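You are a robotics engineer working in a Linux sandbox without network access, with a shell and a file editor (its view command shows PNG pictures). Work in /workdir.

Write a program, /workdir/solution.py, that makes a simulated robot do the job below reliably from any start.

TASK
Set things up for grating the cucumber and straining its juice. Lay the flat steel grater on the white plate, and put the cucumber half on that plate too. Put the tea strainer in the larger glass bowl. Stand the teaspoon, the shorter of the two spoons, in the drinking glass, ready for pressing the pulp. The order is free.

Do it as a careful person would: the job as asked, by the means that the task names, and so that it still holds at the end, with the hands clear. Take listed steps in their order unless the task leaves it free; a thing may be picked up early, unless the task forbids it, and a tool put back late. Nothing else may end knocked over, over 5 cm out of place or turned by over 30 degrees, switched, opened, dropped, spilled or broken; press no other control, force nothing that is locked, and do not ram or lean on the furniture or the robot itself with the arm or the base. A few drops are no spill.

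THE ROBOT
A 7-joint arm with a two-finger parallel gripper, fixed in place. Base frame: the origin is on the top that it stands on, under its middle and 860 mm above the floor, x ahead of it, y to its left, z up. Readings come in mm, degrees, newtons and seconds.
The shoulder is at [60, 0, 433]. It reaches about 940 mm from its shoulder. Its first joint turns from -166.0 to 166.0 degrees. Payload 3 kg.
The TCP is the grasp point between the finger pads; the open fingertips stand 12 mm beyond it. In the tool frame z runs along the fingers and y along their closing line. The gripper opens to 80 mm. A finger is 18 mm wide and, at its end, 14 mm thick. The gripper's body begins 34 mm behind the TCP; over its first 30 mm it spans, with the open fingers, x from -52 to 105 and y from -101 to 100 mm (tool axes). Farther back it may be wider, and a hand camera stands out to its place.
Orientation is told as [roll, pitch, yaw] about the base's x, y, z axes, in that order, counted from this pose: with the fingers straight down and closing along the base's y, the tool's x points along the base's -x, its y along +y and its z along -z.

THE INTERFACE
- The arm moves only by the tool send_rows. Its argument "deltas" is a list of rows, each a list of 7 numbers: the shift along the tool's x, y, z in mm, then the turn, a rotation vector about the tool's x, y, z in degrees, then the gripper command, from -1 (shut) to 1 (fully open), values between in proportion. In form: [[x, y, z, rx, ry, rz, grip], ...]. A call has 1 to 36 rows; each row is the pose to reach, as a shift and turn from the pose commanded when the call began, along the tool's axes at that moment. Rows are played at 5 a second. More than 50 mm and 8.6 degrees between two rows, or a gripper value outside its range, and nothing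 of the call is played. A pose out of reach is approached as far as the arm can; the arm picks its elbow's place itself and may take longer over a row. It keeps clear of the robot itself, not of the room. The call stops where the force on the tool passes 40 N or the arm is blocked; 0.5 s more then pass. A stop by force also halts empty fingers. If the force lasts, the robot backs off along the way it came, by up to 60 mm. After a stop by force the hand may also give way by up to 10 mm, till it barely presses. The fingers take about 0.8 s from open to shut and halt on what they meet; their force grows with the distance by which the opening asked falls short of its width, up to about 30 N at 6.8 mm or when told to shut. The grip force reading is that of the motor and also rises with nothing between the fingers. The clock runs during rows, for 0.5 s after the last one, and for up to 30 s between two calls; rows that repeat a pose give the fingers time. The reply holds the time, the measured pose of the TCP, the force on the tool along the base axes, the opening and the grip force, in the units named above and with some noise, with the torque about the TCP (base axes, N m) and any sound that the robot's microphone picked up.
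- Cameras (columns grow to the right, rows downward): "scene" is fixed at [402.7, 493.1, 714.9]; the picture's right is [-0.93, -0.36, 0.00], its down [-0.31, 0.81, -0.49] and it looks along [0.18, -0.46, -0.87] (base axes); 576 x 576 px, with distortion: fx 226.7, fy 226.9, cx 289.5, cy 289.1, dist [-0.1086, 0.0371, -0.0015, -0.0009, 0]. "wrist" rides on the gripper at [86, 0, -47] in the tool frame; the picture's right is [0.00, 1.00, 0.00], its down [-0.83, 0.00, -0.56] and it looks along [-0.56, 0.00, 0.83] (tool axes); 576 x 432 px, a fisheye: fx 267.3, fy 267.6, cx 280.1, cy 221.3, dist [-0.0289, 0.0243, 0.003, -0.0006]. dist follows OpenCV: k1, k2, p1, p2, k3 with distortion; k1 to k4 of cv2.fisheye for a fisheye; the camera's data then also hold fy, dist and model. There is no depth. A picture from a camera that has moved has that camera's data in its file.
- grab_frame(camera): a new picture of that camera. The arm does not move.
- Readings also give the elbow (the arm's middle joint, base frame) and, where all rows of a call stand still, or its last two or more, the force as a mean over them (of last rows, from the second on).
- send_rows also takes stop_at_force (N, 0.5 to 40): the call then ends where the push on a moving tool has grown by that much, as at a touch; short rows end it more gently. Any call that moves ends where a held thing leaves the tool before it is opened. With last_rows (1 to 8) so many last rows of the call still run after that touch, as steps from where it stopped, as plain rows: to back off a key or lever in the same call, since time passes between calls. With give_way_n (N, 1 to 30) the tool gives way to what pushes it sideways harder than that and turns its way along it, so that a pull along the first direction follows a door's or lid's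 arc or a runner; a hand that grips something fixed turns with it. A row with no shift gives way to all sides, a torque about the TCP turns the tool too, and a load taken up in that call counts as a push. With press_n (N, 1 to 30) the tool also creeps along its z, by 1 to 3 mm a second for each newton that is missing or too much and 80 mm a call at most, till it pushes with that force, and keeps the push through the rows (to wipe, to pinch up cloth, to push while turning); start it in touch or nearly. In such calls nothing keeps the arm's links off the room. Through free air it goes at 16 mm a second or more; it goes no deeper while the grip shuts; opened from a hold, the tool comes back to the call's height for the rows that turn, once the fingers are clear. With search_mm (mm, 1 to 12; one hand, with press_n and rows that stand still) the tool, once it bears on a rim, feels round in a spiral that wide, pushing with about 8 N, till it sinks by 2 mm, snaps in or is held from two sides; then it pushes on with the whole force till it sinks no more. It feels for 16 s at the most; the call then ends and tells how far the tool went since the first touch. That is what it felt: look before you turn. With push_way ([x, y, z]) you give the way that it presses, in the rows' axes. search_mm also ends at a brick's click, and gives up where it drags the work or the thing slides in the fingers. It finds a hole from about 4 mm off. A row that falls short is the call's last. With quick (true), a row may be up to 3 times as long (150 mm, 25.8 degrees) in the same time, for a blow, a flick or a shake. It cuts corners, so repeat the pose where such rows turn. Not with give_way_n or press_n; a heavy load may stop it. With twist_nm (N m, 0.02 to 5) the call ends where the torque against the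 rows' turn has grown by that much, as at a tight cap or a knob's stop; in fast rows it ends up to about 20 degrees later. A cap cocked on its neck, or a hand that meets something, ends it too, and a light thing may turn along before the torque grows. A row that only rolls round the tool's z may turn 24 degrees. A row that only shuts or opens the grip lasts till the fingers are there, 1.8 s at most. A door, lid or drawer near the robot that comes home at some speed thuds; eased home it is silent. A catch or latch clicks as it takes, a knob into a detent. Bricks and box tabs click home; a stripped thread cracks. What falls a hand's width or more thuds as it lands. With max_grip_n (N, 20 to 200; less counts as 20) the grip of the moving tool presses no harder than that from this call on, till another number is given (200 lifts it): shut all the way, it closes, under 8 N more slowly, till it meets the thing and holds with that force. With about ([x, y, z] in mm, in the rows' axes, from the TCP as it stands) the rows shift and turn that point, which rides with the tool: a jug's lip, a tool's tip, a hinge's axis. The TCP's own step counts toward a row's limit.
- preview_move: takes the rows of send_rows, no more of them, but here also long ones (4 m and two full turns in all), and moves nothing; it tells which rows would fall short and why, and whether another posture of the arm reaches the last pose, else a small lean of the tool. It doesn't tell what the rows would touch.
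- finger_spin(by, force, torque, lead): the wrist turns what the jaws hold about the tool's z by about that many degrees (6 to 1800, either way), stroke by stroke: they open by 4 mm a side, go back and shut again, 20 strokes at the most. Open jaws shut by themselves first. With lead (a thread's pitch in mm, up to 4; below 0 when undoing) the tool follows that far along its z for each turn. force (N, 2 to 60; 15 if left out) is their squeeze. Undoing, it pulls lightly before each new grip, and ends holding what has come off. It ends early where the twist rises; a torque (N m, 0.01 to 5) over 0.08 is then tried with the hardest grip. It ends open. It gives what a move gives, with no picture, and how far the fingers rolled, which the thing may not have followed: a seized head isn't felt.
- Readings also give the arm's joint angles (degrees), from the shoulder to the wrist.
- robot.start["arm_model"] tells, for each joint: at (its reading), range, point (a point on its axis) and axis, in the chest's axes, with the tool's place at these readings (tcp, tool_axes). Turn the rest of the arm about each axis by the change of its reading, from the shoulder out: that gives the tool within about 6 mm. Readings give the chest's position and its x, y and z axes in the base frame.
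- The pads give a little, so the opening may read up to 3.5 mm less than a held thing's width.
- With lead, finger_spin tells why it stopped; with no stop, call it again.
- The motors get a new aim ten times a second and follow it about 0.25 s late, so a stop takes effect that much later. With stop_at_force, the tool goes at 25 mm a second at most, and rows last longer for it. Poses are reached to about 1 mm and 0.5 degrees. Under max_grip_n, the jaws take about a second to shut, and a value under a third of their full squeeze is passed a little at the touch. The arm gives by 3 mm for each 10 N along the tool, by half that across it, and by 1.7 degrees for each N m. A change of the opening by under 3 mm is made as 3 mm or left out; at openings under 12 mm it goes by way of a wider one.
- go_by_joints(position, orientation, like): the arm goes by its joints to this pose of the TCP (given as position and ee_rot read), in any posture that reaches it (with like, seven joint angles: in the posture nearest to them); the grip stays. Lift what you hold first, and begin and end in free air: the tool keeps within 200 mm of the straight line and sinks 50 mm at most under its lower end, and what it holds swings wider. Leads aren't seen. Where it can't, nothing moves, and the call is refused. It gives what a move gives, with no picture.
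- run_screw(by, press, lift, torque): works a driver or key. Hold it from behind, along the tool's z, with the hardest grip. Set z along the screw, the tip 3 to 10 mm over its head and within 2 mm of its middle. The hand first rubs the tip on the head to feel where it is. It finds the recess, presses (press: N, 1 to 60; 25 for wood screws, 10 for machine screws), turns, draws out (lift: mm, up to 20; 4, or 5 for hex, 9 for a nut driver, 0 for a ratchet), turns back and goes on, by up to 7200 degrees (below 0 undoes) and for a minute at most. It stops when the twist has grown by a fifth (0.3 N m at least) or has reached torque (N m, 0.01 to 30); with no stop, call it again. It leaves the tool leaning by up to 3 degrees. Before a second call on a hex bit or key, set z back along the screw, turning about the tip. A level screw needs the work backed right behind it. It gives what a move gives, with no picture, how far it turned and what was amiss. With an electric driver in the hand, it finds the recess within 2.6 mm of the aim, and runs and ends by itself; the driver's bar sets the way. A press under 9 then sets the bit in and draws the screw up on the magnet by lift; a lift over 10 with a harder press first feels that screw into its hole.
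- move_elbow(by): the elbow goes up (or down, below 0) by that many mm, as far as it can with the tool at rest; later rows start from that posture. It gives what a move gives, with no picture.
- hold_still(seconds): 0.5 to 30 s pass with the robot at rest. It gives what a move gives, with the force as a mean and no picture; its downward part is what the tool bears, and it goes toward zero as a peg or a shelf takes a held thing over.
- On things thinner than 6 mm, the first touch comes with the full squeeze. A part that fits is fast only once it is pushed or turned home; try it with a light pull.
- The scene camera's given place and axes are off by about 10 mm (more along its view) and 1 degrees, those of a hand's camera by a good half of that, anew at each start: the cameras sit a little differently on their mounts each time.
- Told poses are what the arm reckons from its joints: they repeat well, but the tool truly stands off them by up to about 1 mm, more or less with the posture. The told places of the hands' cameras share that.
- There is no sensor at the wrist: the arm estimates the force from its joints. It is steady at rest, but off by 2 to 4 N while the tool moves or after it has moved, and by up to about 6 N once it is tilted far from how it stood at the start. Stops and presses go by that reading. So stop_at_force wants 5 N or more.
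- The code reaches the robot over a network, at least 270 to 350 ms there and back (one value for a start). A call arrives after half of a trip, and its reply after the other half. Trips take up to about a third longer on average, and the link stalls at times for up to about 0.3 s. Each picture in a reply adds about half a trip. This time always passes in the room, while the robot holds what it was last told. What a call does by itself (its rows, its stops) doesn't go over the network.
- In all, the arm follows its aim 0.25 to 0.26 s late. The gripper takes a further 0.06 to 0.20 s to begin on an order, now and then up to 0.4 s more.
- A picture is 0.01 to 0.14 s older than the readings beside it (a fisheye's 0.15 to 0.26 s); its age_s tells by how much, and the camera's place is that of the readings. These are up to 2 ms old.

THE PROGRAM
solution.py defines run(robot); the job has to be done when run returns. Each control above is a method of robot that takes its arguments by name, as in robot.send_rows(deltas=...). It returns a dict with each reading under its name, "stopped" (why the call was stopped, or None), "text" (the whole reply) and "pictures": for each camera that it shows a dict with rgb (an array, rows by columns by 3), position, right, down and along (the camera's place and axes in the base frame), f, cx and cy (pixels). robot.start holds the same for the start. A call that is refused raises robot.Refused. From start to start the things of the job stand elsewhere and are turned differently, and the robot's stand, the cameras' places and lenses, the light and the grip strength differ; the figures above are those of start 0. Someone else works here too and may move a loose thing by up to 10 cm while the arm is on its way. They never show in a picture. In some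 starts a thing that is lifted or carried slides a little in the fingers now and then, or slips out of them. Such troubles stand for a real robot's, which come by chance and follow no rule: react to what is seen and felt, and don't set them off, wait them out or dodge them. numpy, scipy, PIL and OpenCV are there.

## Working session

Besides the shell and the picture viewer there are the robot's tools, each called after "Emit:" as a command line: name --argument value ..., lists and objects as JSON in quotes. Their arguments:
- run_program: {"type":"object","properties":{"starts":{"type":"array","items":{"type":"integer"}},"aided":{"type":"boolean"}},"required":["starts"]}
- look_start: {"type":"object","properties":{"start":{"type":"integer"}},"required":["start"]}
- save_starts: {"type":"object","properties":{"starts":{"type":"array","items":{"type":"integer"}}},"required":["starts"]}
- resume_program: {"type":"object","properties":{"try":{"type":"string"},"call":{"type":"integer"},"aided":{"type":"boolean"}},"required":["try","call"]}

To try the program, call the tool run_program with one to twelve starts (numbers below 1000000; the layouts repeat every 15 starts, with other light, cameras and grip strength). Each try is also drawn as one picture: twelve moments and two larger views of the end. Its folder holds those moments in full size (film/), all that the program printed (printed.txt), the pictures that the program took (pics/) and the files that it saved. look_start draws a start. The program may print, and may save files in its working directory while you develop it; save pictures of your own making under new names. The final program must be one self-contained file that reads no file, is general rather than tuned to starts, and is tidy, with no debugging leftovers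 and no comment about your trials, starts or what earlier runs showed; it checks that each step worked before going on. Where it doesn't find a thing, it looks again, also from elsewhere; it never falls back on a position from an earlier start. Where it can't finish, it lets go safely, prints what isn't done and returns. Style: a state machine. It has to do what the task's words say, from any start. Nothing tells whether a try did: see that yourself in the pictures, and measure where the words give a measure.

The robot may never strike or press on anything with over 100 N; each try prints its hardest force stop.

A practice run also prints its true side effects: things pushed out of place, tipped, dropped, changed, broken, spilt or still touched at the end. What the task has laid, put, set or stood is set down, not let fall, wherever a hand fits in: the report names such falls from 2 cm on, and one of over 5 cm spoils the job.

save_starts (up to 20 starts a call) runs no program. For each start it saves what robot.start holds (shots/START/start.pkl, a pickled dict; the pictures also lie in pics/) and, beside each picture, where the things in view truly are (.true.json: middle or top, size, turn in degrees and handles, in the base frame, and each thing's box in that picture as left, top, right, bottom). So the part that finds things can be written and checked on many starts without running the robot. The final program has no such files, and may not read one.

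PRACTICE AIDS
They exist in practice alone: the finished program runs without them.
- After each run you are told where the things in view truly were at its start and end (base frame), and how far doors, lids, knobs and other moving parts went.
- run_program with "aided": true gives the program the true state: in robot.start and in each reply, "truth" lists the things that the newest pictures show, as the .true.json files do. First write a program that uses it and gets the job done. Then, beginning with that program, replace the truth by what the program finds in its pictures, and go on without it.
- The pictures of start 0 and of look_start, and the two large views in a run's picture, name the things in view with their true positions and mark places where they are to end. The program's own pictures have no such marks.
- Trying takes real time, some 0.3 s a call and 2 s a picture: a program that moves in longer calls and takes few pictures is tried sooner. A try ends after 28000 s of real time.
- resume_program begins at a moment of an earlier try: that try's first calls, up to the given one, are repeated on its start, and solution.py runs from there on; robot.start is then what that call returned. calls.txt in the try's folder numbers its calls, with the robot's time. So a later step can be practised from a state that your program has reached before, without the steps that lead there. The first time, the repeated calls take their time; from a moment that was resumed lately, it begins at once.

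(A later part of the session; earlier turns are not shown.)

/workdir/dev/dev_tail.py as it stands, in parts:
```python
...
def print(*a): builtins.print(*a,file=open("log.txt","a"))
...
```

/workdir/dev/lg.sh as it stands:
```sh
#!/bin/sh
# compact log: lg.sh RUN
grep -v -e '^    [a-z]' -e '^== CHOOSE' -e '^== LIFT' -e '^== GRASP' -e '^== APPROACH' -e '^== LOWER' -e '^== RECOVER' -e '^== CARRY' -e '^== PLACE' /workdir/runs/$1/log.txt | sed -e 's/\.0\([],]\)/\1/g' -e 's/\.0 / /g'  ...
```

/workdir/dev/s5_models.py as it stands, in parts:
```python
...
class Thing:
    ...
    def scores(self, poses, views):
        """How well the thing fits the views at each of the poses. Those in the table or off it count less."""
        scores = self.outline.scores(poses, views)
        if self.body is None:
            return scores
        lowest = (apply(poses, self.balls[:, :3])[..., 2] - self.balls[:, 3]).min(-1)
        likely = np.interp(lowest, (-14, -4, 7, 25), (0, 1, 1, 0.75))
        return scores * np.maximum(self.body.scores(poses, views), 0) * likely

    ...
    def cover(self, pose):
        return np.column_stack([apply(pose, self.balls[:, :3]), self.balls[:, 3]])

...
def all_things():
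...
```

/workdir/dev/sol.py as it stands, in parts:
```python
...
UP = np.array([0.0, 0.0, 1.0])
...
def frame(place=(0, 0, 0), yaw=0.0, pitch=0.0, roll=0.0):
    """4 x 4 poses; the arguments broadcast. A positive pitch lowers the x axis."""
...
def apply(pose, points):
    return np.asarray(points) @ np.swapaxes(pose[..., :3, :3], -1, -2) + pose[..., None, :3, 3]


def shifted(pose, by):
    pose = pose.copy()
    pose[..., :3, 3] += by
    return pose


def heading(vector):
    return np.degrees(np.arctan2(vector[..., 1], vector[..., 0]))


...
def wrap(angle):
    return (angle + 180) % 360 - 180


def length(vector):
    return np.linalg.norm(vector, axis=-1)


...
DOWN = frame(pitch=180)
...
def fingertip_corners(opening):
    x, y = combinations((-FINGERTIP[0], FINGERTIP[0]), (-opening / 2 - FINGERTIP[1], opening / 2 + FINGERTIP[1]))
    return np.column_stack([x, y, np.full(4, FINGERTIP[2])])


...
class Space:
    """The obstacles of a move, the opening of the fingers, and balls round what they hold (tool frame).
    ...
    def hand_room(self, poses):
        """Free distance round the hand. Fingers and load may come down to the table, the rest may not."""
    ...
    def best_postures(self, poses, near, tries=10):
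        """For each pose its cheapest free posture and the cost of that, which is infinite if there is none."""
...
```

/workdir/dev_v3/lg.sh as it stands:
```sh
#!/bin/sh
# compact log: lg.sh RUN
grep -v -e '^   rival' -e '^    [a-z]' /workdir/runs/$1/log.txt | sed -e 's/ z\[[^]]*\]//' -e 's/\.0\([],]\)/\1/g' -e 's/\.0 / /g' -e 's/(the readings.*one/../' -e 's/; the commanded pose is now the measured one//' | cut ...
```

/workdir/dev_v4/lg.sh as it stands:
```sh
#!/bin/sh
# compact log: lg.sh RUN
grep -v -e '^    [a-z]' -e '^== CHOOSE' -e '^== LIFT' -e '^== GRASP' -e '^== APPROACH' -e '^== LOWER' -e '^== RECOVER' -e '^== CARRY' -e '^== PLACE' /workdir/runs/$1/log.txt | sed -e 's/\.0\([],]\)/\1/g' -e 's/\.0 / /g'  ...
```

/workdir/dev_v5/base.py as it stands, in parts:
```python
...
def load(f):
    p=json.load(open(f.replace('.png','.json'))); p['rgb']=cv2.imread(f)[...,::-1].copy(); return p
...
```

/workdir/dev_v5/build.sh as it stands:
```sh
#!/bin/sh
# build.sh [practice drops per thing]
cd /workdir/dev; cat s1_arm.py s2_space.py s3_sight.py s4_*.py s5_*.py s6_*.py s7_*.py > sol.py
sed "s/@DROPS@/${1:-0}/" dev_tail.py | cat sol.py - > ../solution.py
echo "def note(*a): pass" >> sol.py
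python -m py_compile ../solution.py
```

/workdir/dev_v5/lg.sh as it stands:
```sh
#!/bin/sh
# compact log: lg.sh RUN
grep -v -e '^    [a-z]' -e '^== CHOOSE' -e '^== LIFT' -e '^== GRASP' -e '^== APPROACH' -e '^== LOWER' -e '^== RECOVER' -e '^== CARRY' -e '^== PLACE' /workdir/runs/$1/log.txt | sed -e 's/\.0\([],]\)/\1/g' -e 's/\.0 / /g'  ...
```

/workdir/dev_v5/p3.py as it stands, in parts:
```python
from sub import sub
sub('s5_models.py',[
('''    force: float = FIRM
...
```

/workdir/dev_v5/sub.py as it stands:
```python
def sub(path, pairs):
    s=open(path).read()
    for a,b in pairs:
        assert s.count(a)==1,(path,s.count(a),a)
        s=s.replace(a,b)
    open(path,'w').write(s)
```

Emit:
run_program --starts '[39,40,41,42,43]' --aided true

```text
start 39: the program ran to its end; ended at 382 s after 198 calls; force stops 0; side effects: none; picture: runs/019_start39/film.png
truly, at the start (base frame, mm): grater middle [690.0, 94.0, 2.0], turned -30.0 degrees; plate middle [423.0, 226.0, 11.0], turned -166.0 degrees; cucumber half middle [547.0, 14.0, 19.0], turned 121.0 degrees; tea strainer middle [368.0, -84.0, 24.0], turned -84.0 degrees; large glass bowl middle [252.0, 531.0, 35.0], turned -68.0 degrees; teaspoon middle [699.0, 309.0, 7.0], turned -38.0 degrees; tumbler middle [676.0, 472.0, 46.0], turned 58.0 degrees; lid middle [400.0, 570.0, 144.0], turned 8.0 degrees; lid middle [520.0, 575.0, 86.0], turned -6.0 degrees; clay mask jar middle [540.0, 556.0, 595.0], turned 2.0 degrees; rose water bottle middle [400.0, 570.0, 74.0], turned 8.0 degrees; oil dropper bottle middle [450.0, 556.0, 610.0], turned -4.0 degrees; lid middle [635.0, 585.0, 86.0], turned -6.0 degrees; gram flour jar middle [520.0, 575.0, 45.0], turned -6.0 degrees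; small glass bowl middle [200.0, 210.0, 24.0], turned 0.0 degrees; oil dropper bottle middle [390.0, 556.0, 610.0], turned -10.0 degrees
truly, at the end (base frame, mm): grater middle [435.0, 177.0, 19.0], turned -16.0 degrees; plate middle [423.0, 226.0, 11.0], turned -166.0 degrees; cucumber half middle [368.0, 247.0, 25.0], turned 128.0 degrees; tea strainer middle [241.0, 495.0, 57.0], turned 81.0 degrees; large glass bowl middle [252.0, 531.0, 35.0], turned -68.0 degrees; teaspoon middle [690.0, 479.0, 67.0], turned -152.0 degrees; tumbler middle [678.0, 473.0, 46.0], turned 57.0 degrees; lid middle [400.0, 570.0, 144.0], turned 8.0 degrees; rose water bottle middle [400.0, 570.0, 74.0], turned 8.0 degrees; lid middle [520.0, 575.0, 86.0], turned -6.0 degrees; gram flour jar middle [520.0, 575.0, 45.0], turned -6.0 degrees; small glass bowl middle [200.0, 210.0, 24.0], turned 0.0 degrees; face cloth middle [-84.0, 452.0, 3.0], its own corners [[-205.0, 315.0, 4.0], [44.0, 328.0, 3.0], [33.0, 580.0, 4.0], [-216.0, 567.0, 4.0]], 100% lying open; lid middle [635.0, 585.0, 86.0], turned -6.0 degrees; coffee jar middle [292.0, 544.0, 617.0], turned 27.0 degrees; green clay jar middle [182.0, 591.0, 617.0], turned -15.0 degrees
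truly, parts that move: kitchen scale tare button slides from 0 (shut) to 2 (open) mm: -0 at the start, -0 to -0 on the way, -0 at the end

start 40: the program ran to its end; ended at 827 s after 377 calls; force stops 0; side effects: none; picture: runs/019_start40/film.png
truly, at the start (base frame, mm): grater middle [-32.0, -473.0, 2.0], turned 1.0 degrees; plate middle [271.0, -56.0, 11.0], turned 12.0 degrees; cucumber half middle [-82.0, -229.0, 19.0], turned 73.0 degrees; tea strainer middle [78.0, 272.0, 24.0], turned 9.0 degrees; large glass bowl middle [563.0, 161.0, 35.0], turned -156.0 degrees; teaspoon middle [280.0, -346.0, 7.0], turned 74.0 degrees; tumbler middle [413.0, -343.0, 46.0], turned 64.0 degrees; coffee jar middle [594.0, 108.0, 617.0], turned -63.0 degrees; oil dropper bottle middle [606.0, 10.0, 610.0], turned -100.0 degrees; oil dropper bottle middle [606.0, -50.0, 610.0], turned -94.0 degrees; lid middle [594.0, 108.0, 659.0], turned -63.0 degrees; green clay jar middle [641.0, 218.0, 617.0], turned -105.0 degrees; lid middle [600.0, -29.0, 144.0], turned -82.0 degrees; clay mask jar middle [606.0, -140.0, 595.0], turned -88.0 degrees; oats jar middle [618.0, 295.0, 617.0], turned -32.0 degrees; lid middle [618.0, 295.0, 659.0], turned -32.0 degrees
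truly, at the end (base frame, mm): grater middle [260.0, -104.0, 18.0], turned 134.0 degrees; plate middle [277.0, -62.0, 11.0], turned 12.0 degrees; cucumber half middle [249.0, -14.0, 25.0], turned -180.0 degrees; tea strainer middle [529.0, 139.0, 57.0], turned 38.0 degrees; large glass bowl middle [561.0, 160.0, 35.0], turned -159.0 degrees; teaspoon middle [407.0, -332.0, 67.0], turned -60.0 degrees; tumbler middle [413.0, -343.0, 46.0], turned 64.0 degrees; lid middle [600.0, -29.0, 144.0], turned -82.0 degrees; rose water bottle middle [600.0, -29.0, 74.0], turned -82.0 degrees; face cloth middle [502.0, 483.0, 3.0], its own corners [[365.0, 605.0, 4.0], [378.0, 356.0, 3.0], [630.0, 367.0, 4.0], [617.0, 616.0, 4.0]], 100% lying open; small glass bowl middle [240.0, 171.0, 24.0], turned -90.0 degrees; lid middle [605.0, -149.0, 86.0], turned -96.0 degrees; gram flour jar middle [605.0, -149.0, 45.0], turned -96.0 degrees; green clay jar middle [641.0, 218.0, 617.0], turned -105.0 degrees; oats jar middle [618.0, 295.0, 617.0], turned -32.0 degrees; coffee jar middle [594.0, 108.0, 617.0], turned -63.0 degrees
truly, parts that move: kitchen scale tare button slides from 0 (shut) to 2 (open) mm: -0 at the start, -0 to -0 on the way, -0 at the end; dial turns from 0 (shut) to 355 (open) degrees: 0 at the start, 0 to 0 on the way, 0 at the end; kettle switch turns from 0 (shut) to 14 (open) degrees: 0 at the start, 0 to 0 on the way, 0 at the end; kettle lid turns from 0 (shut) to 82 (open) degrees: -0 at the start, -0 to -0 on the way, -0 at the end

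start 41: the program ran to its end; ended at 476 s after 230 calls; force stops 0; side effects: none; picture: runs/019_start41/film.png
truly, at the start (base frame, mm): grater middle [842.0, -41.0, 2.0], turned -99.0 degrees; plate middle [520.0, 169.0, 11.0], turned -2.0 degrees; cucumber half middle [462.0, -24.0, 19.0], turned 30.0 degrees; tea strainer middle [264.0, -41.0, 24.0], turned 131.0 degrees; large glass bowl middle [191.0, 505.0, 35.0], turned -99.0 degrees; teaspoon middle [772.0, 156.0, 7.0], turned 70.0 degrees; tumbler middle [673.0, 400.0, 46.0], turned -17.0 degrees
truly, at the end (base frame, mm): grater middle [545.0, 212.0, 18.0], turned 120.0 degrees; plate middle [520.0, 169.0, 11.0], turned -2.0 degrees; cucumber half middle [558.0, 136.0, 25.0], turned -10.0 degrees; tea strainer middle [191.0, 467.0, 56.0], turned 90.0 degrees; large glass bowl middle [190.0, 503.0, 35.0], turned -101.0 degrees; teaspoon middle [684.0, 408.0, 67.0], turned -151.0 degrees; tumbler middle [673.0, 400.0, 46.0], turned -17.0 degrees; lid middle [450.0, 517.0, 144.0], turned 8.0 degrees; face cloth middle [-34.0, 452.0, 3.0], its own corners [[-155.0, 315.0, 4.0], [94.0, 328.0, 3.0], [83.0, 580.0, 4.0], [-166.0, 567.0, 4.0]], 100% lying open; rose water bottle middle [450.0, 517.0, 74.0], turned 8.0 degrees; small glass bowl middle [250.0, 157.0, 24.0], turned 0.0 degrees; lid middle [570.0, 522.0, 86.0], turned -6.0 degrees; oats jar middle [155.0, 568.0, 617.0], turned 58.0 degrees; gram flour jar middle [570.0, 522.0, 45.0], turned -6.0 degrees; green clay jar middle [232.0, 591.0, 617.0], turned -15.0 degrees
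truly, parts that move: kitchen scale tare button slides from 0 (shut) to 2 (open) mm: -0 at the start, -0 to -0 on the way, -0 at the end

start 42: the program ran to its end; ended at 623 s after 283 calls; force stops 0; side effects: none; picture: runs/019_start42/film.png
truly, at the start (base frame, mm): grater middle [667.0, -131.0, 2.0], turned -131.0 degrees; plate middle [476.0, 208.0, 11.0], turned 13.0 degrees; cucumber half middle [429.0, -136.0, 19.0], turned 160.0 degrees; tea strainer middle [215.0, -26.0, 24.0], turned 68.0 degrees; large glass bowl middle [271.0, 445.0, 35.0], turned -10.0 degrees; teaspoon middle [850.0, -52.0, 7.0], turned -95.0 degrees; tumbler middle [846.0, 368.0, 46.0], turned -34.0 degrees; oil dropper bottle middle [450.0, 506.0, 610.0], turned -4.0 degrees; lid middle [424.0, 500.0, 144.0], turned 8.0 degrees; clay mask jar middle [540.0, 506.0, 595.0], turned 2.0 degrees; lid middle [540.0, 506.0, 618.0], turned 2.0 degrees; small glass bowl middle [224.0, 140.0, 24.0], turned 0.0 degrees; green clay jar middle [182.0, 541.0, 617.0], turned -15.0 degrees; rose water bottle middle [424.0, 500.0, 74.0], turned 8.0 degrees; oats jar middle [105.0, 518.0, 617.0], turned 58.0 degrees; lid middle [544.0, 505.0, 86.0], turned -6.0 degrees
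truly, at the end (base frame, mm): grater middle [430.0, 230.0, 19.0], turned -89.0 degrees; plate middle [476.0, 208.0, 11.0], turned 13.0 degrees; cucumber half middle [465.0, 157.0, 25.0], turned -131.0 degrees; tea strainer middle [290.0, 479.0, 57.0], turned -119.0 degrees; large glass bowl middle [271.0, 445.0, 35.0], turned -10.0 degrees; tumbler middle [846.0, 368.0, 46.0], turned -34.0 degrees; lid middle [424.0, 500.0, 144.0], turned 8.0 degrees; rose water bottle middle [424.0, 500.0, 74.0], turned 8.0 degrees; small glass bowl middle [224.0, 140.0, 24.0], turned 0.0 degrees; lid middle [544.0, 505.0, 86.0], turned -6.0 degrees; gram flour jar middle [544.0, 505.0, 45.0], turned -6.0 degrees; face cloth middle [-84.0, 402.0, 3.0], its own corners [[-205.0, 265.0, 4.0], [44.0, 278.0, 3.0], [33.0, 530.0, 4.0], [-216.0, 517.0, 4.0]], 100% lying open; coffee jar middle [292.0, 494.0, 617.0], turned 27.0 degrees; lid middle [659.0, 515.0, 86.0], turned -6.0 degrees; oil dropper bottle middle [390.0, 506.0, 610.0], turned -10.0 degrees; brown sugar jar middle [659.0, 515.0, 45.0], turned -6.0 degrees
truly, parts that move: kitchen scale tare button slides from 0 (shut) to 2 (open) mm: -0 at the start, -0 to -0 on the way, -0 at the end

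start 43: the program ran to its end; ended at 422 s after 230 calls; force stops 0; side effects: none; picture: runs/019_start43/film.png
truly, at the start (base frame, mm): grater middle [786.0, -73.0, 2.0], turned -98.0 degrees; plate middle [557.0, 124.0, 11.0], turned -90.0 degrees; cucumber half middle [393.0, -74.0, 19.0], turned 100.0 degrees; tea strainer middle [328.0, 81.0, 24.0], turned -178.0 degrees; large glass bowl middle [263.0, 600.0, 35.0], turned 123.0 degrees; teaspoon middle [768.0, 159.0, 7.0], turned -22.0 degrees; tumbler middle [625.0, 430.0, 46.0], turned 36.0 degrees; lid middle [450.0, 576.0, 144.0], turned 8.0 degrees; rose water bottle middle [450.0, 576.0, 74.0], turned 8.0 degrees; lid middle [570.0, 581.0, 86.0], turned -6.0 degrees; oil dropper bottle middle [440.0, 606.0, 610.0], turned -10.0 degrees; oil dropper bottle middle [500.0, 606.0, 610.0], turned -4.0 degrees; small glass bowl middle [250.0, 216.0, 24.0], turned 0.0 degrees; coffee jar middle [342.0, 594.0, 617.0], turned 27.0 degrees; clay mask jar middle [590.0, 606.0, 595.0], turned 2.0 degrees; gram flour jar middle [570.0, 581.0, 45.0], turned -6.0 degrees
truly, at the end (base frame, mm): grater middle [601.0, 148.0, 18.0], turned 150.0 degrees; plate middle [557.0, 124.0, 11.0], turned -90.0 degrees; cucumber half middle [514.0, 157.0, 25.0], turned 110.0 degrees; tea strainer middle [292.0, 573.0, 57.0], turned 140.0 degrees; large glass bowl middle [263.0, 600.0, 35.0], turned 123.0 degrees; teaspoon middle [615.0, 439.0, 67.0], turned -30.0 degrees; tumbler middle [625.0, 430.0, 46.0], turned 36.0 degrees; lid middle [450.0, 576.0, 144.0], turned 8.0 degrees; rose water bottle middle [450.0, 576.0, 74.0], turned 8.0 degrees; lid middle [570.0, 581.0, 86.0], turned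 -6.0 degrees; face cloth middle [-34.0, 502.0, 3.0], its own corners [[-155.0, 365.0, 4.0], [94.0, 378.0, 3.0], [83.0, 630.0, 4.0], [-166.0, 617.0, 4.0]], 100% lying open; gram flour jar middle [570.0, 581.0, 45.0], turned -6.0 degrees; small glass bowl middle [250.0, 216.0, 24.0], turned 0.0 degrees; coffee jar middle [342.0, 594.0, 617.0], turned 27.0 degrees; lid middle [685.0, 591.0, 86.0], turned -6.0 degrees
truly, parts that move: kitchen scale tare button slides from 0 (shut) to 2 (open) mm: -0 at the start, -0 to -0 on the way, -0 at the end; kettle switch turns from 0 (shut) to 14 (open) degrees: 0 at the start, 0 to 0 on the way, 0 at the end; kettle lid turns from 0 (shut) to 82 (open) degrees: -0 at the start, -0 to -0 on the way, -0 at the end
```

```bash
cd /workdir/dev; for s in 39 40 41 42 43; do echo "#### $s"; ./lg.sh 019_start$s | grep -e '^[A-Z]' -e '!!' -e truth: -e SLID -e DANG -e FINISH -e refused -e PARK -e SURVEY | grep -v '^Done' | cut -c1-130; done
```

```text
#### 39
== SURVEY  call 10 t 18
 !! send_rows call 52 stopped in row 7: force changed by as much as was aske [705,120,12] w 80.0
 !! send_rows call 64 stopped in row 3: force changed by as much as was aske [443,207,26] w 64.2
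 !! send_rows call 166 stopped in row 7: force changed by as much as was aske [686,320,14] w 24.4
 (truth: teaspoon [686,478,73] -> [690,479,67] tilt 55 tcp [688,479,91] )
== FINISH tea strainer call 198 t 382 real 301 MB 272
#### 40
== SURVEY  call 10 t 18
 (truth: grater [-32,-473,2] -> [1,-393,2] tilt 0 tcp [-33,-459,98] )
GRASP: the grater has moved
 !! send_rows call 96 stopped in row 7: force changed by as much as was aske [1,-327,15] w 80.0
 !! go_by_joints call 103 the held thing left the tool [300,-176,207] w 15.7
CARRY: the grater has slipped out
 !! send_rows call 130 stopped in row 6: force changed by as much as was aske [433,-163,14] w 80.0
 !! go_by_joints call 139 the held thing left the tool [299,-285,104] w 27.3
CARRY: the grater has slipped out
 !! send_rows call 163 stopped in row 7: force changed by as much as was aske [282,-253,17] w 80.0
 !! send_rows call 175 stopped in row 3: force changed by as much as was aske [280,-77,27] w 63.8
 (truth: grater [255,-99,21] -> [260,-104,18] tilt 175 tcp [280,-77,27] )
 (truth: plate [271,-56,11] -> [277,-62,11] tilt 0 tcp [280,-77,27] )
 plan 4.2 PARK [44,0,36] 70 35 a-25 b-17 cam- [68,18,3,152,19,39,8]
 placing 1.4 PARK [5,445,24] y90 t0  tool tilt 30 way [[5,489,113],[5,489,38]] shows False
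 hold w 17.1 n 34 present 0.01 best 0.16 [2,2,40] DANGLES [415,121,149] y80 t33 true [416,125,103] y98 t82 err 3.7 pic 94
The tea strainer has slid in the fingers.
The tea strainer has turned in the fingers.
 placing 0.4 PARK [5,445,24] y90 t0  tool tilt 2 way [[5,435,172],[5,435,22]] shows False
 !! send_rows call 344 stopped in row 7: force changed by as much as was aske [267,-393,15] w 24.1
 (truth: teaspoon [408,-334,72] -> [407,-332,67] tilt 54 tcp [400,-318,118] )
== FINISH tea strainer call 377 t 827 real 722 MB 275
#### 41
== SURVEY  call 7 t 10
 !! send_rows call 51 stopped in row 7: force changed by as much as was aske [875,-48,16] w 80.0
 !! send_rows call 60 stopped in row 11: the held thing left the tool [573,109,57] w 54.1
LOWER: the grater has slipped out
 !! send_rows call 99 stopped in row 3: force changed by as much as was aske [515,195,24] w 63.7
 (truth: tea strainer [189,462,58] -> [191,467,56] tilt 33 tcp [189,454,62] )
 !! send_rows call 199 stopped in row 7: force changed by as much as was aske [755,109,16] w 24.0
 hold w 8 n 42 present 0.33 best 0.55 [-4,0,0] SLID [633,314,182] y-150 t61 true [632,314,178] y-150 t66 err 0.8 pic 69
 (truth: teaspoon [684,409,72] -> [684,408,67] tilt 54 tcp [699,417,119] )
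== FINISH tea strainer call 230 t 475 real 402 MB 267
#### 42
== SURVEY  call 10 t 17
 !! send_rows call 53 stopped in row 7: force changed by as much as was aske [690,-153,12] w 79.9
LOWER: the plate has moved
 plan 5.8 PARK [44,0,36] 70 -35 a-25 b17 cam- [30,11,-16,171,-14,28,-5]
 placing 2.2 PARK [445,-40,24] y-0 t0  tool tilt 30 way [[489,-40,112],[489,-40,37]] shows False
 (truth: tea strainer [443,-41,24] -> [460,10,24] tilt 2 tcp [492,-68,204] )
 (truth: tea strainer [460,10,24] -> [462,17,24] tilt 3 tcp [378,-40,95] )
APPROACH: the tea strainer has moved
 plan 4.2 PARK [-17,0,8] 7 0 a-0 b8 cam+ [0,68,-3,63,4,42,-90]
 !! send_rows call 222 stopped in row 7: force changed by as much as was aske [851,-34,16] w 24.0
 placing 1.7 PARK [645,10,7] y-30 t0  tool tilt 8 way [[630,18,91],[630,18,16]] shows False
 hold w 6 n 22 present 0.57 best 0.78 [2,0,-6] SLID [646,9,81] y-29 t6 true [645,10,83] y-32 t0 err 1.5 pic 80
== FINISH tea strainer call 283 t 622 real 551 MB 272
#### 43
== SURVEY  call 10 t 18
 (truth: grater [786,-73,2] -> [850,-37,2] tilt 0 tcp [816,-80,95] )
GRASP: the grater has moved
 !! send_rows call 88 stopped in row 3: force changed by as much as was aske [584,118,28] w 64.2
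 hold w 17.2 n 31 present 0.43 best 0.59 [0,4,8] SLID [219,445,144] y130 t41 true [219,446,148] y131 t37 err 0.7 pic 57
The tea strainer has slid in the fingers.
LOWER: the large bowl has moved
 (truth: teaspoon [610,442,75] -> [615,439,67] tilt 54 tcp [601,446,118] )
== FINISH tea strainer call 230 t 422 real 337 MB 274
```

```bash
cd /workdir/dev; ./lg.sh 019_start42 | grep -B6 -A8 'plate has moved'; ./lg.sh 019_start43 | grep -B6 -A8 'bowl has moved'; ./lg.sh 019_start40 | grep -B8 -A22 'DANGLES'; ./lg.sh 019_start40 | grep -B8 -A3 'truth: plate'
```

```text
 track cucumber half score 0.80 seen 0.99 rival 0.80 at 8 [439,-140,19] y160 t0 true [429,-136,19] y160 t3 err 11.2 pic 33
 down off [0.8,-0.7,-0.3] F [-1.6,2.4,-0.1] w 66 gf 0.0
 shut off [1.7,-1.1,-0.3] F [-2,1.9,-1.1] w 37.4 gf 21.0
 placing 0.9 DELIVER [464,154,26] y-130 t0  tool tilt 0 way [[460,39,64],[460,39,55],[460,149,55],[460,149,28]] shows True
 route shrink 0 [[460,39,64]]
 track plate score 0.27 seen 0.93 rival 0.32 at 20 [476,212,0] true [476,208,11] err 4 pic 36
LOWER: the plate has moved
== SIGHT cucumber half call 97 t 188
 route shrink 0 [[550,67,135]]
 find plate score 0.69 [473,208,0] true [476,208,11] err 2.8 pic 37 views 1
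 placing 0.9 DELIVER [464,154,26] y-130 t0  tool tilt 0 way [[460,39,64],[460,39,55],[460,149,55],[460,149,28]] shows True
 route shrink 0 [[460,39,64]]
 track plate score 0.27 seen 0.69 rival 0.30 at 20 [475,213,0] true [476,208,11] err 5 pic 38
 track plate score 0.53 seen 0.69 rival 0.53 at 4 [474,209,0] true [476,208,11] err 2.6 pic 39
 down off [0.3,-0.6,-0.2] F [1.1,3.2,0] w 37.4 gf 21.0
 hold w 17.2 n 31 present 0.43 best 0.59 [0,4,8] SLID [219,445,144] y130 t41 true [219,446,148] y131 t37 err 0.7 pic 57
The tea strainer has slid in the fingers.
 placing 0.4 DELIVER [276,560,57] y110 t33  tool tilt 10 way [[210,430,156],[210,430,138],[280,551,138],[280,551,64]] shows True
 route shrink 0 [[210,430,156]]
 hold w 17.2 n 31 present 0.62 best 0.62 [0,4,8]  [207,438,149] y110 t33 true [206,439,153] y110 t30 err 0.8 pic 58
 track large bowl score 0.10 seen 0.35 rival 0.13 at 36 [262,597,0] true [263,600,35] err 2.6 pic 58
LOWER: the large bowl has moved
== SIGHT tea strainer call 163 t 298
 route shrink 0 [[257,454,142]]
 hold w 17.2 n 31 present 0.62 best 0.61 [-2,2,2]  [247,453,136] y-170 t28 true [247,452,139] y-169 t25 err 0.6 pic 59
 find large bowl score 0.19 [268,595,0] true [263,600,35] err 6.8 pic 59 views 1
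 placing 0.6 DELIVER [294,572,57] y140 t33  tool tilt 10 way [[231,445,156],[231,445,138],[301,566,138],[301,566,64]] shows True
 route shrink 0 [[231,445,156]]
 hold w 17.2 n 31 present 0.59 best 0.55 [0,0,6]  [223,450,149] y140 t33 true [223,450,152] y141 t30 err 0.4 pic 60
 track large bowl score 0.10 seen 0.35 rival 0.15 at 16 [263,597,0] true [263,600,35] err 2.5 pic 60
 plan 1.8 DELIVER [-10,0,22] 17 0 a2 b0 cam- [101,26,-3,146,1,9,7]
 track tea strainer score 0.59 seen 0.47 rival 0.59 at 1 [4,446,26] y90 t2 true [4,445,24] y90 t3 err 1.1 pic 90
 track tea strainer score 0.34 seen 0.47 rival 0.34 at 0 [4,447,26] y90 t2 true [4,445,24] y90 t3 err 1.6 pic 91
 down off [-0.2,0.2,0.3] F [-1,-1.3,1.9] w 37.7 gf 0.0
 shut off [-0.2,0.1,0.2] F [-1,-1.3,1.9] w 17.1 gf 26.6
 hold w 17.1 n 34 present 0.81 best 0.81 [0,0,0]  [3,445,110] y90 t2 true [3,444,108] y90 t2 err 1.4 pic 93
 placing 1.4 DELIVER [556,121,57] y80 t33  tool tilt 31 way [[414,112,153],[414,112,134],[554,112,134],[554,112,60]] shows True
 route shrink 0 [[377,190,155],[414,112,153]]
 hold w 17.1 n 34 present 0.01 best 0.16 [2,2,40] DANGLES [415,121,149] y80 t33 true [416,125,103] y98 t82 err 3.7 pic 94
The tea strainer has slid in the fingers.
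The tea strainer has turned in the fingers.
 placing 0.4 PARK [5,445,24] y90 t0  tool tilt 2 way [[5,435,172],[5,435,22]] shows False
 route shrink 0 [[5,435,172]]
 down off [0.2,-0.6,1] F [-2.7,-5,4.6] w 16.8 gf 26.5
== LOCATE tea strainer call 286 t 628
 find large bowl score 0.37 [563,162,0] true [563,161,35] err 0.7 pic 97 views 2
 placed tea strainer score 0.12 met True [583,119,54] y111 t36 true [4,480,24] y92 t3 err 682.4 pic 97
 propped tea strainer score 0.50 (flat 0.47) [4,481,26] y91 t153 true [4,480,24] y92 t3 err 0.8 pic 100
 find tea strainer score 0.47 [4,481,24] y91 t0 true [4,480,24] y92 t3 err 0.7 pic 100 views 3
 plan 1.8 DELIVER [-10,0,22] 17 0 a15 b0 cam- [101,30,-2,148,4,-13,4]
 track tea strainer score 0.49 seen 0.47 rival 0.50 at 3 [4,481,24] y91 t0 true [4,480,24] y92 t3 err 1.3 pic 101
 track tea strainer score 0.31 seen 0.47 rival 0.30 at 6 [4,488,24] y90 t0 true [4,480,24] y92 t3 err 7.7 pic 102
 down off [-0.4,-0.3,0.2] F [-2.8,-0.3,1.8] w 36 gf 0.1
 shut off [-0.3,-0.3,0.2] F [-2.7,-0.2,1.7] w 17.4 gf 26.2
 hold w 17.4 n 26 present 0.75 best 0.83 [0,2,2]  [5,470,109] y91 t0 true [4,469,108] y91 t3 err 1.1 pic 104
 placing 1 DELIVER [532,136,57] y40 t33  tool tilt 18 way [[403,200,153],[403,200,134],[524,130,134],[524,130,61]] shows True
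 route shrink 0 [[392,319,163],[403,200,153]]
 hold w 17.1 n 26 present 0.66 best 0.72 [-2,0,-2]  [411,205,149] y40 t33 true [410,205,149] y41 t33 err 0.6 pic 105
 track large bowl score 0.12 seen 0.37 rival 0.15 at 20 [560,162,0] true [563,161,35] err 3.2 pic 105
 down off [0.3,0.3,1] F [0,-5.4,4.2] w 17.1 gf 25.5
== CHECK tea strainer call 320 t 716
 placing 0.9 DELIVER [257,-102,18] y45 t4  tool tilt 21 way [[356,-210,86],[356,-210,51],[281,-80,51],[281,-80,23]] shows True
 route shrink 0 [[243,-285,132],[356,-210,86]]
 hold w 63.8 n 32 present 0.65 best 0.73 [-2,0,-2]  [331,-232,81] y45 t4 true [330,-233,79] y-136 t177 err 1.6 pic 60
 track plate score 0.60 seen 0.92 rival 0.60 at 4 [270,-50,0] true [271,-56,11] err 5.8 pic 60
 track plate score 0.64 seen 0.92 rival 0.64 at 3 [272,-53,0] true [271,-56,11] err 2.7 pic 61
 !! send_rows call 175 stopped in row 3: force changed by as much as was aske [280,-77,27] w 63.8
 down off [-0.5,-0.4,3.9] F [-2.1,-1.9,0.8] w 63.8 gf 25.6
 (truth: grater [255,-99,21] -> [260,-104,18] tilt 175 tcp [280,-77,27] )
 (truth: plate [271,-56,11] -> [277,-62,11] tilt 0 tcp [280,-77,27] )
== CHECK grater call 178 t 396
 find plate score 0.94 [277,-59,0] true [277,-62,11] err 2.5 pic 63 views 2
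 placed grater score 0.60 met True [262,-103,18] y44 t8 true [260,-104,18] y-136 t175 err 2.6 pic 63
```

```bash
cd /workdir/dev && python - <<'E'
from sub import sub
sub('s5_models.py',[('''        lowest = (apply(poses, self.balls[:, :3])[..., 2] - self.balls[:, 3]).min(-1)
        likely = np.interp(lowest, (-14, -4, 7, 25), (0, 1, 1, 0.75))
''','''        heights = apply(poses, self.balls[:, :3])[..., 2] - self.balls[:, 3]
        lowest, head = heights.min(-1), heights[:, self.balls[:, 0] > 0].min(-1)
        likely = np.interp(lowest, (-14, -4), (0, 1)) * np.interp(head, (7, 25), (1, 0.75))
'''),("Those in the table or off it count less.","Sunk or floating ones count less.")])
E
./build.sh; cat > t38.py <<'E'
from t8 import *
import glob
sp=Space([],opening=0)
for cam in (0,180):
  for tilt in (25,35,43,50,57,65):
    r=np.arange(780,870,2.0); T=frame(np.column_stack([r+60,0*r,0*r]),0,-tilt)@frame(yaw=cam)@DOWN
    c=apply(T,fingertip_corners(0)); low=c[0,c[0,:,2].argmin()]-T[0,:3,3]; T=shifted(T,-low+3*UP)
    j,cost=sp.best_postures(T,np.zeros(7)); ok=np.isfinite(cost)
    print(cam,tilt,r[ok].max() if ok.any() else None,sp.hand_room(T[:1]).round(0),np.round(j[ok][-1]) if ok.any() else '')
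T=all_things()
for f in glob.glob('/tmp/moved*.pkl'):
    for I,n,poses in pickle.load(open(f,'rb')):
        c=T[n].cover(poses[n]); d=length(c[:,:2]-(60,0))
        print(I,n[:7],'near %.0f'%d.min(),'x %.0f'%T[n].balls[d.argmin(),0],'rel %.0f'%wrap(heading(poses[n][:2,0])-heading(poses[n][:2,3]-(60,0))),end=' | ')
E
python t38.py
```

```text
0 25 830.0 [-10.] [ 2. 92. -1. 37.  1. 27.  1.]
0 35 842.0 [-29.] [ 2. 94. -2. 38.  2. 13.  1.]
0 43 842.0 [-44.] [ 1. 94. -1. 42. -2.  1.  4.]
0 50 836.0 [-57.] [  2.  95.  -2.  46.   2. -10.   1.]
0 57 None [-71.] 
0 65 None [-85.] 
180 25 830.0 [20.] [  -1.   92.   -1.   37.    2.   27. -182.]
180 35 842.0 [8.] [   0.   94.    1.   38.   -5.   13. -176.]
180 43 842.0 [-2.] [   1.   94.   -1.   42.   -2.    1. -176.]
180 50 836.0 [-11.] [  -2.   95.    2.   46.   -4.  -10. -179.]
180 57 818.0 [-21.] [ -15.   95.   28.   35. -153.    4.  -59.]
180 65 None [-32.] 
8 grater near 841 x -116 rel 58 | 8 grater near 845 x -116 rel 60 | 8 grater near 825 x -116 rel 55 | 8 grater near 858 x -100 rel 69 | 8 grater near 824 x -100 rel 64 | 8 teaspoo near 803 x 63 rel 154 | 8 teaspoo near 789 x 63 rel 159 | 9 teaspoo near 715 x -65 rel -67 | 10 tea str near 175 x -85 rel -64 | 10 tea str near 202 x 35 rel -100 | 10 tea str near 172 x 35 rel -76 | 10 tea str near 175 x -70 rel -69 | 10 tea str near 191 x 35 rel -95 | 10 tea str near 197 x 35 rel -84 | 10 teaspoo near 400 x 53 rel 119 | 10 teaspoo near 398 x 53 rel 125 | 12 teaspoo near 855 x 42 rel -91 | 12 teaspoo near 856 x 42 rel -92 | 12 teaspoo near 870 x 42 rel -88 | 12 teaspoo near 870 x -65 rel -81 | 12 teaspoo near 819 x 53 rel -109 | 12 teaspoo near 839 x 53 rel -103 | 12 teaspoo near 824 x 53 rel -95 | 12 teaspoo near 864 x 42 rel -92 | 14 grater near 826 x 120 rel 171 | 14 grater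 near 829 x 120 rel -175 | 14 grater near 822 x 117 rel 163 | 14 grater near 839 x 120 rel 169 | 14 grater near 846 x 120 rel -175 | 14 grater near 818 x 117 rel 165 | 14 grater near 819 x 120 rel -173 | 14 grater near 833 x 120 rel -178 | 14 cucumbe near 502 x -19 rel -19 | 14 cucumbe near 517 x -19 rel -16 | 14 teaspoo near 847 x -65 rel 83 | 14 teaspoo near 704 x 53 rel 98 | 14 teaspoo near 837 x 53 rel 103 | 0 teaspoo near 834 x 53 rel -96 | 0 teaspoo near 730 x 53 rel -105 | 0 teaspoo near 835 x 53 rel -99 | 1 teaspoo near 784 x 42 rel 90 | 5 grater near 848 x 120 rel -178 | 5 grater near 822 x 117 rel -162 | 5 grater near 825 x 117 rel -168 | 5 grater near 810 x 117 rel -163 | 5 grater near 847 x 117 rel -167 | 5 grater near 823 x 117 rel -166 | 5 grater near 819 x 120 rel 179 | 5 grater near 842 x 120 rel -169 | 5 grater near 821 x 117 rel -158 | 5 grater near 825 x 120 rel 178 | 5 grater near 810 x 117 rel -158 | 7 teaspoo near 835 x 53 rel 96 | 7 teaspoo near 845 x 42 rel 90 | 7 teaspoo near 838 x -65 rel 69 | 
```

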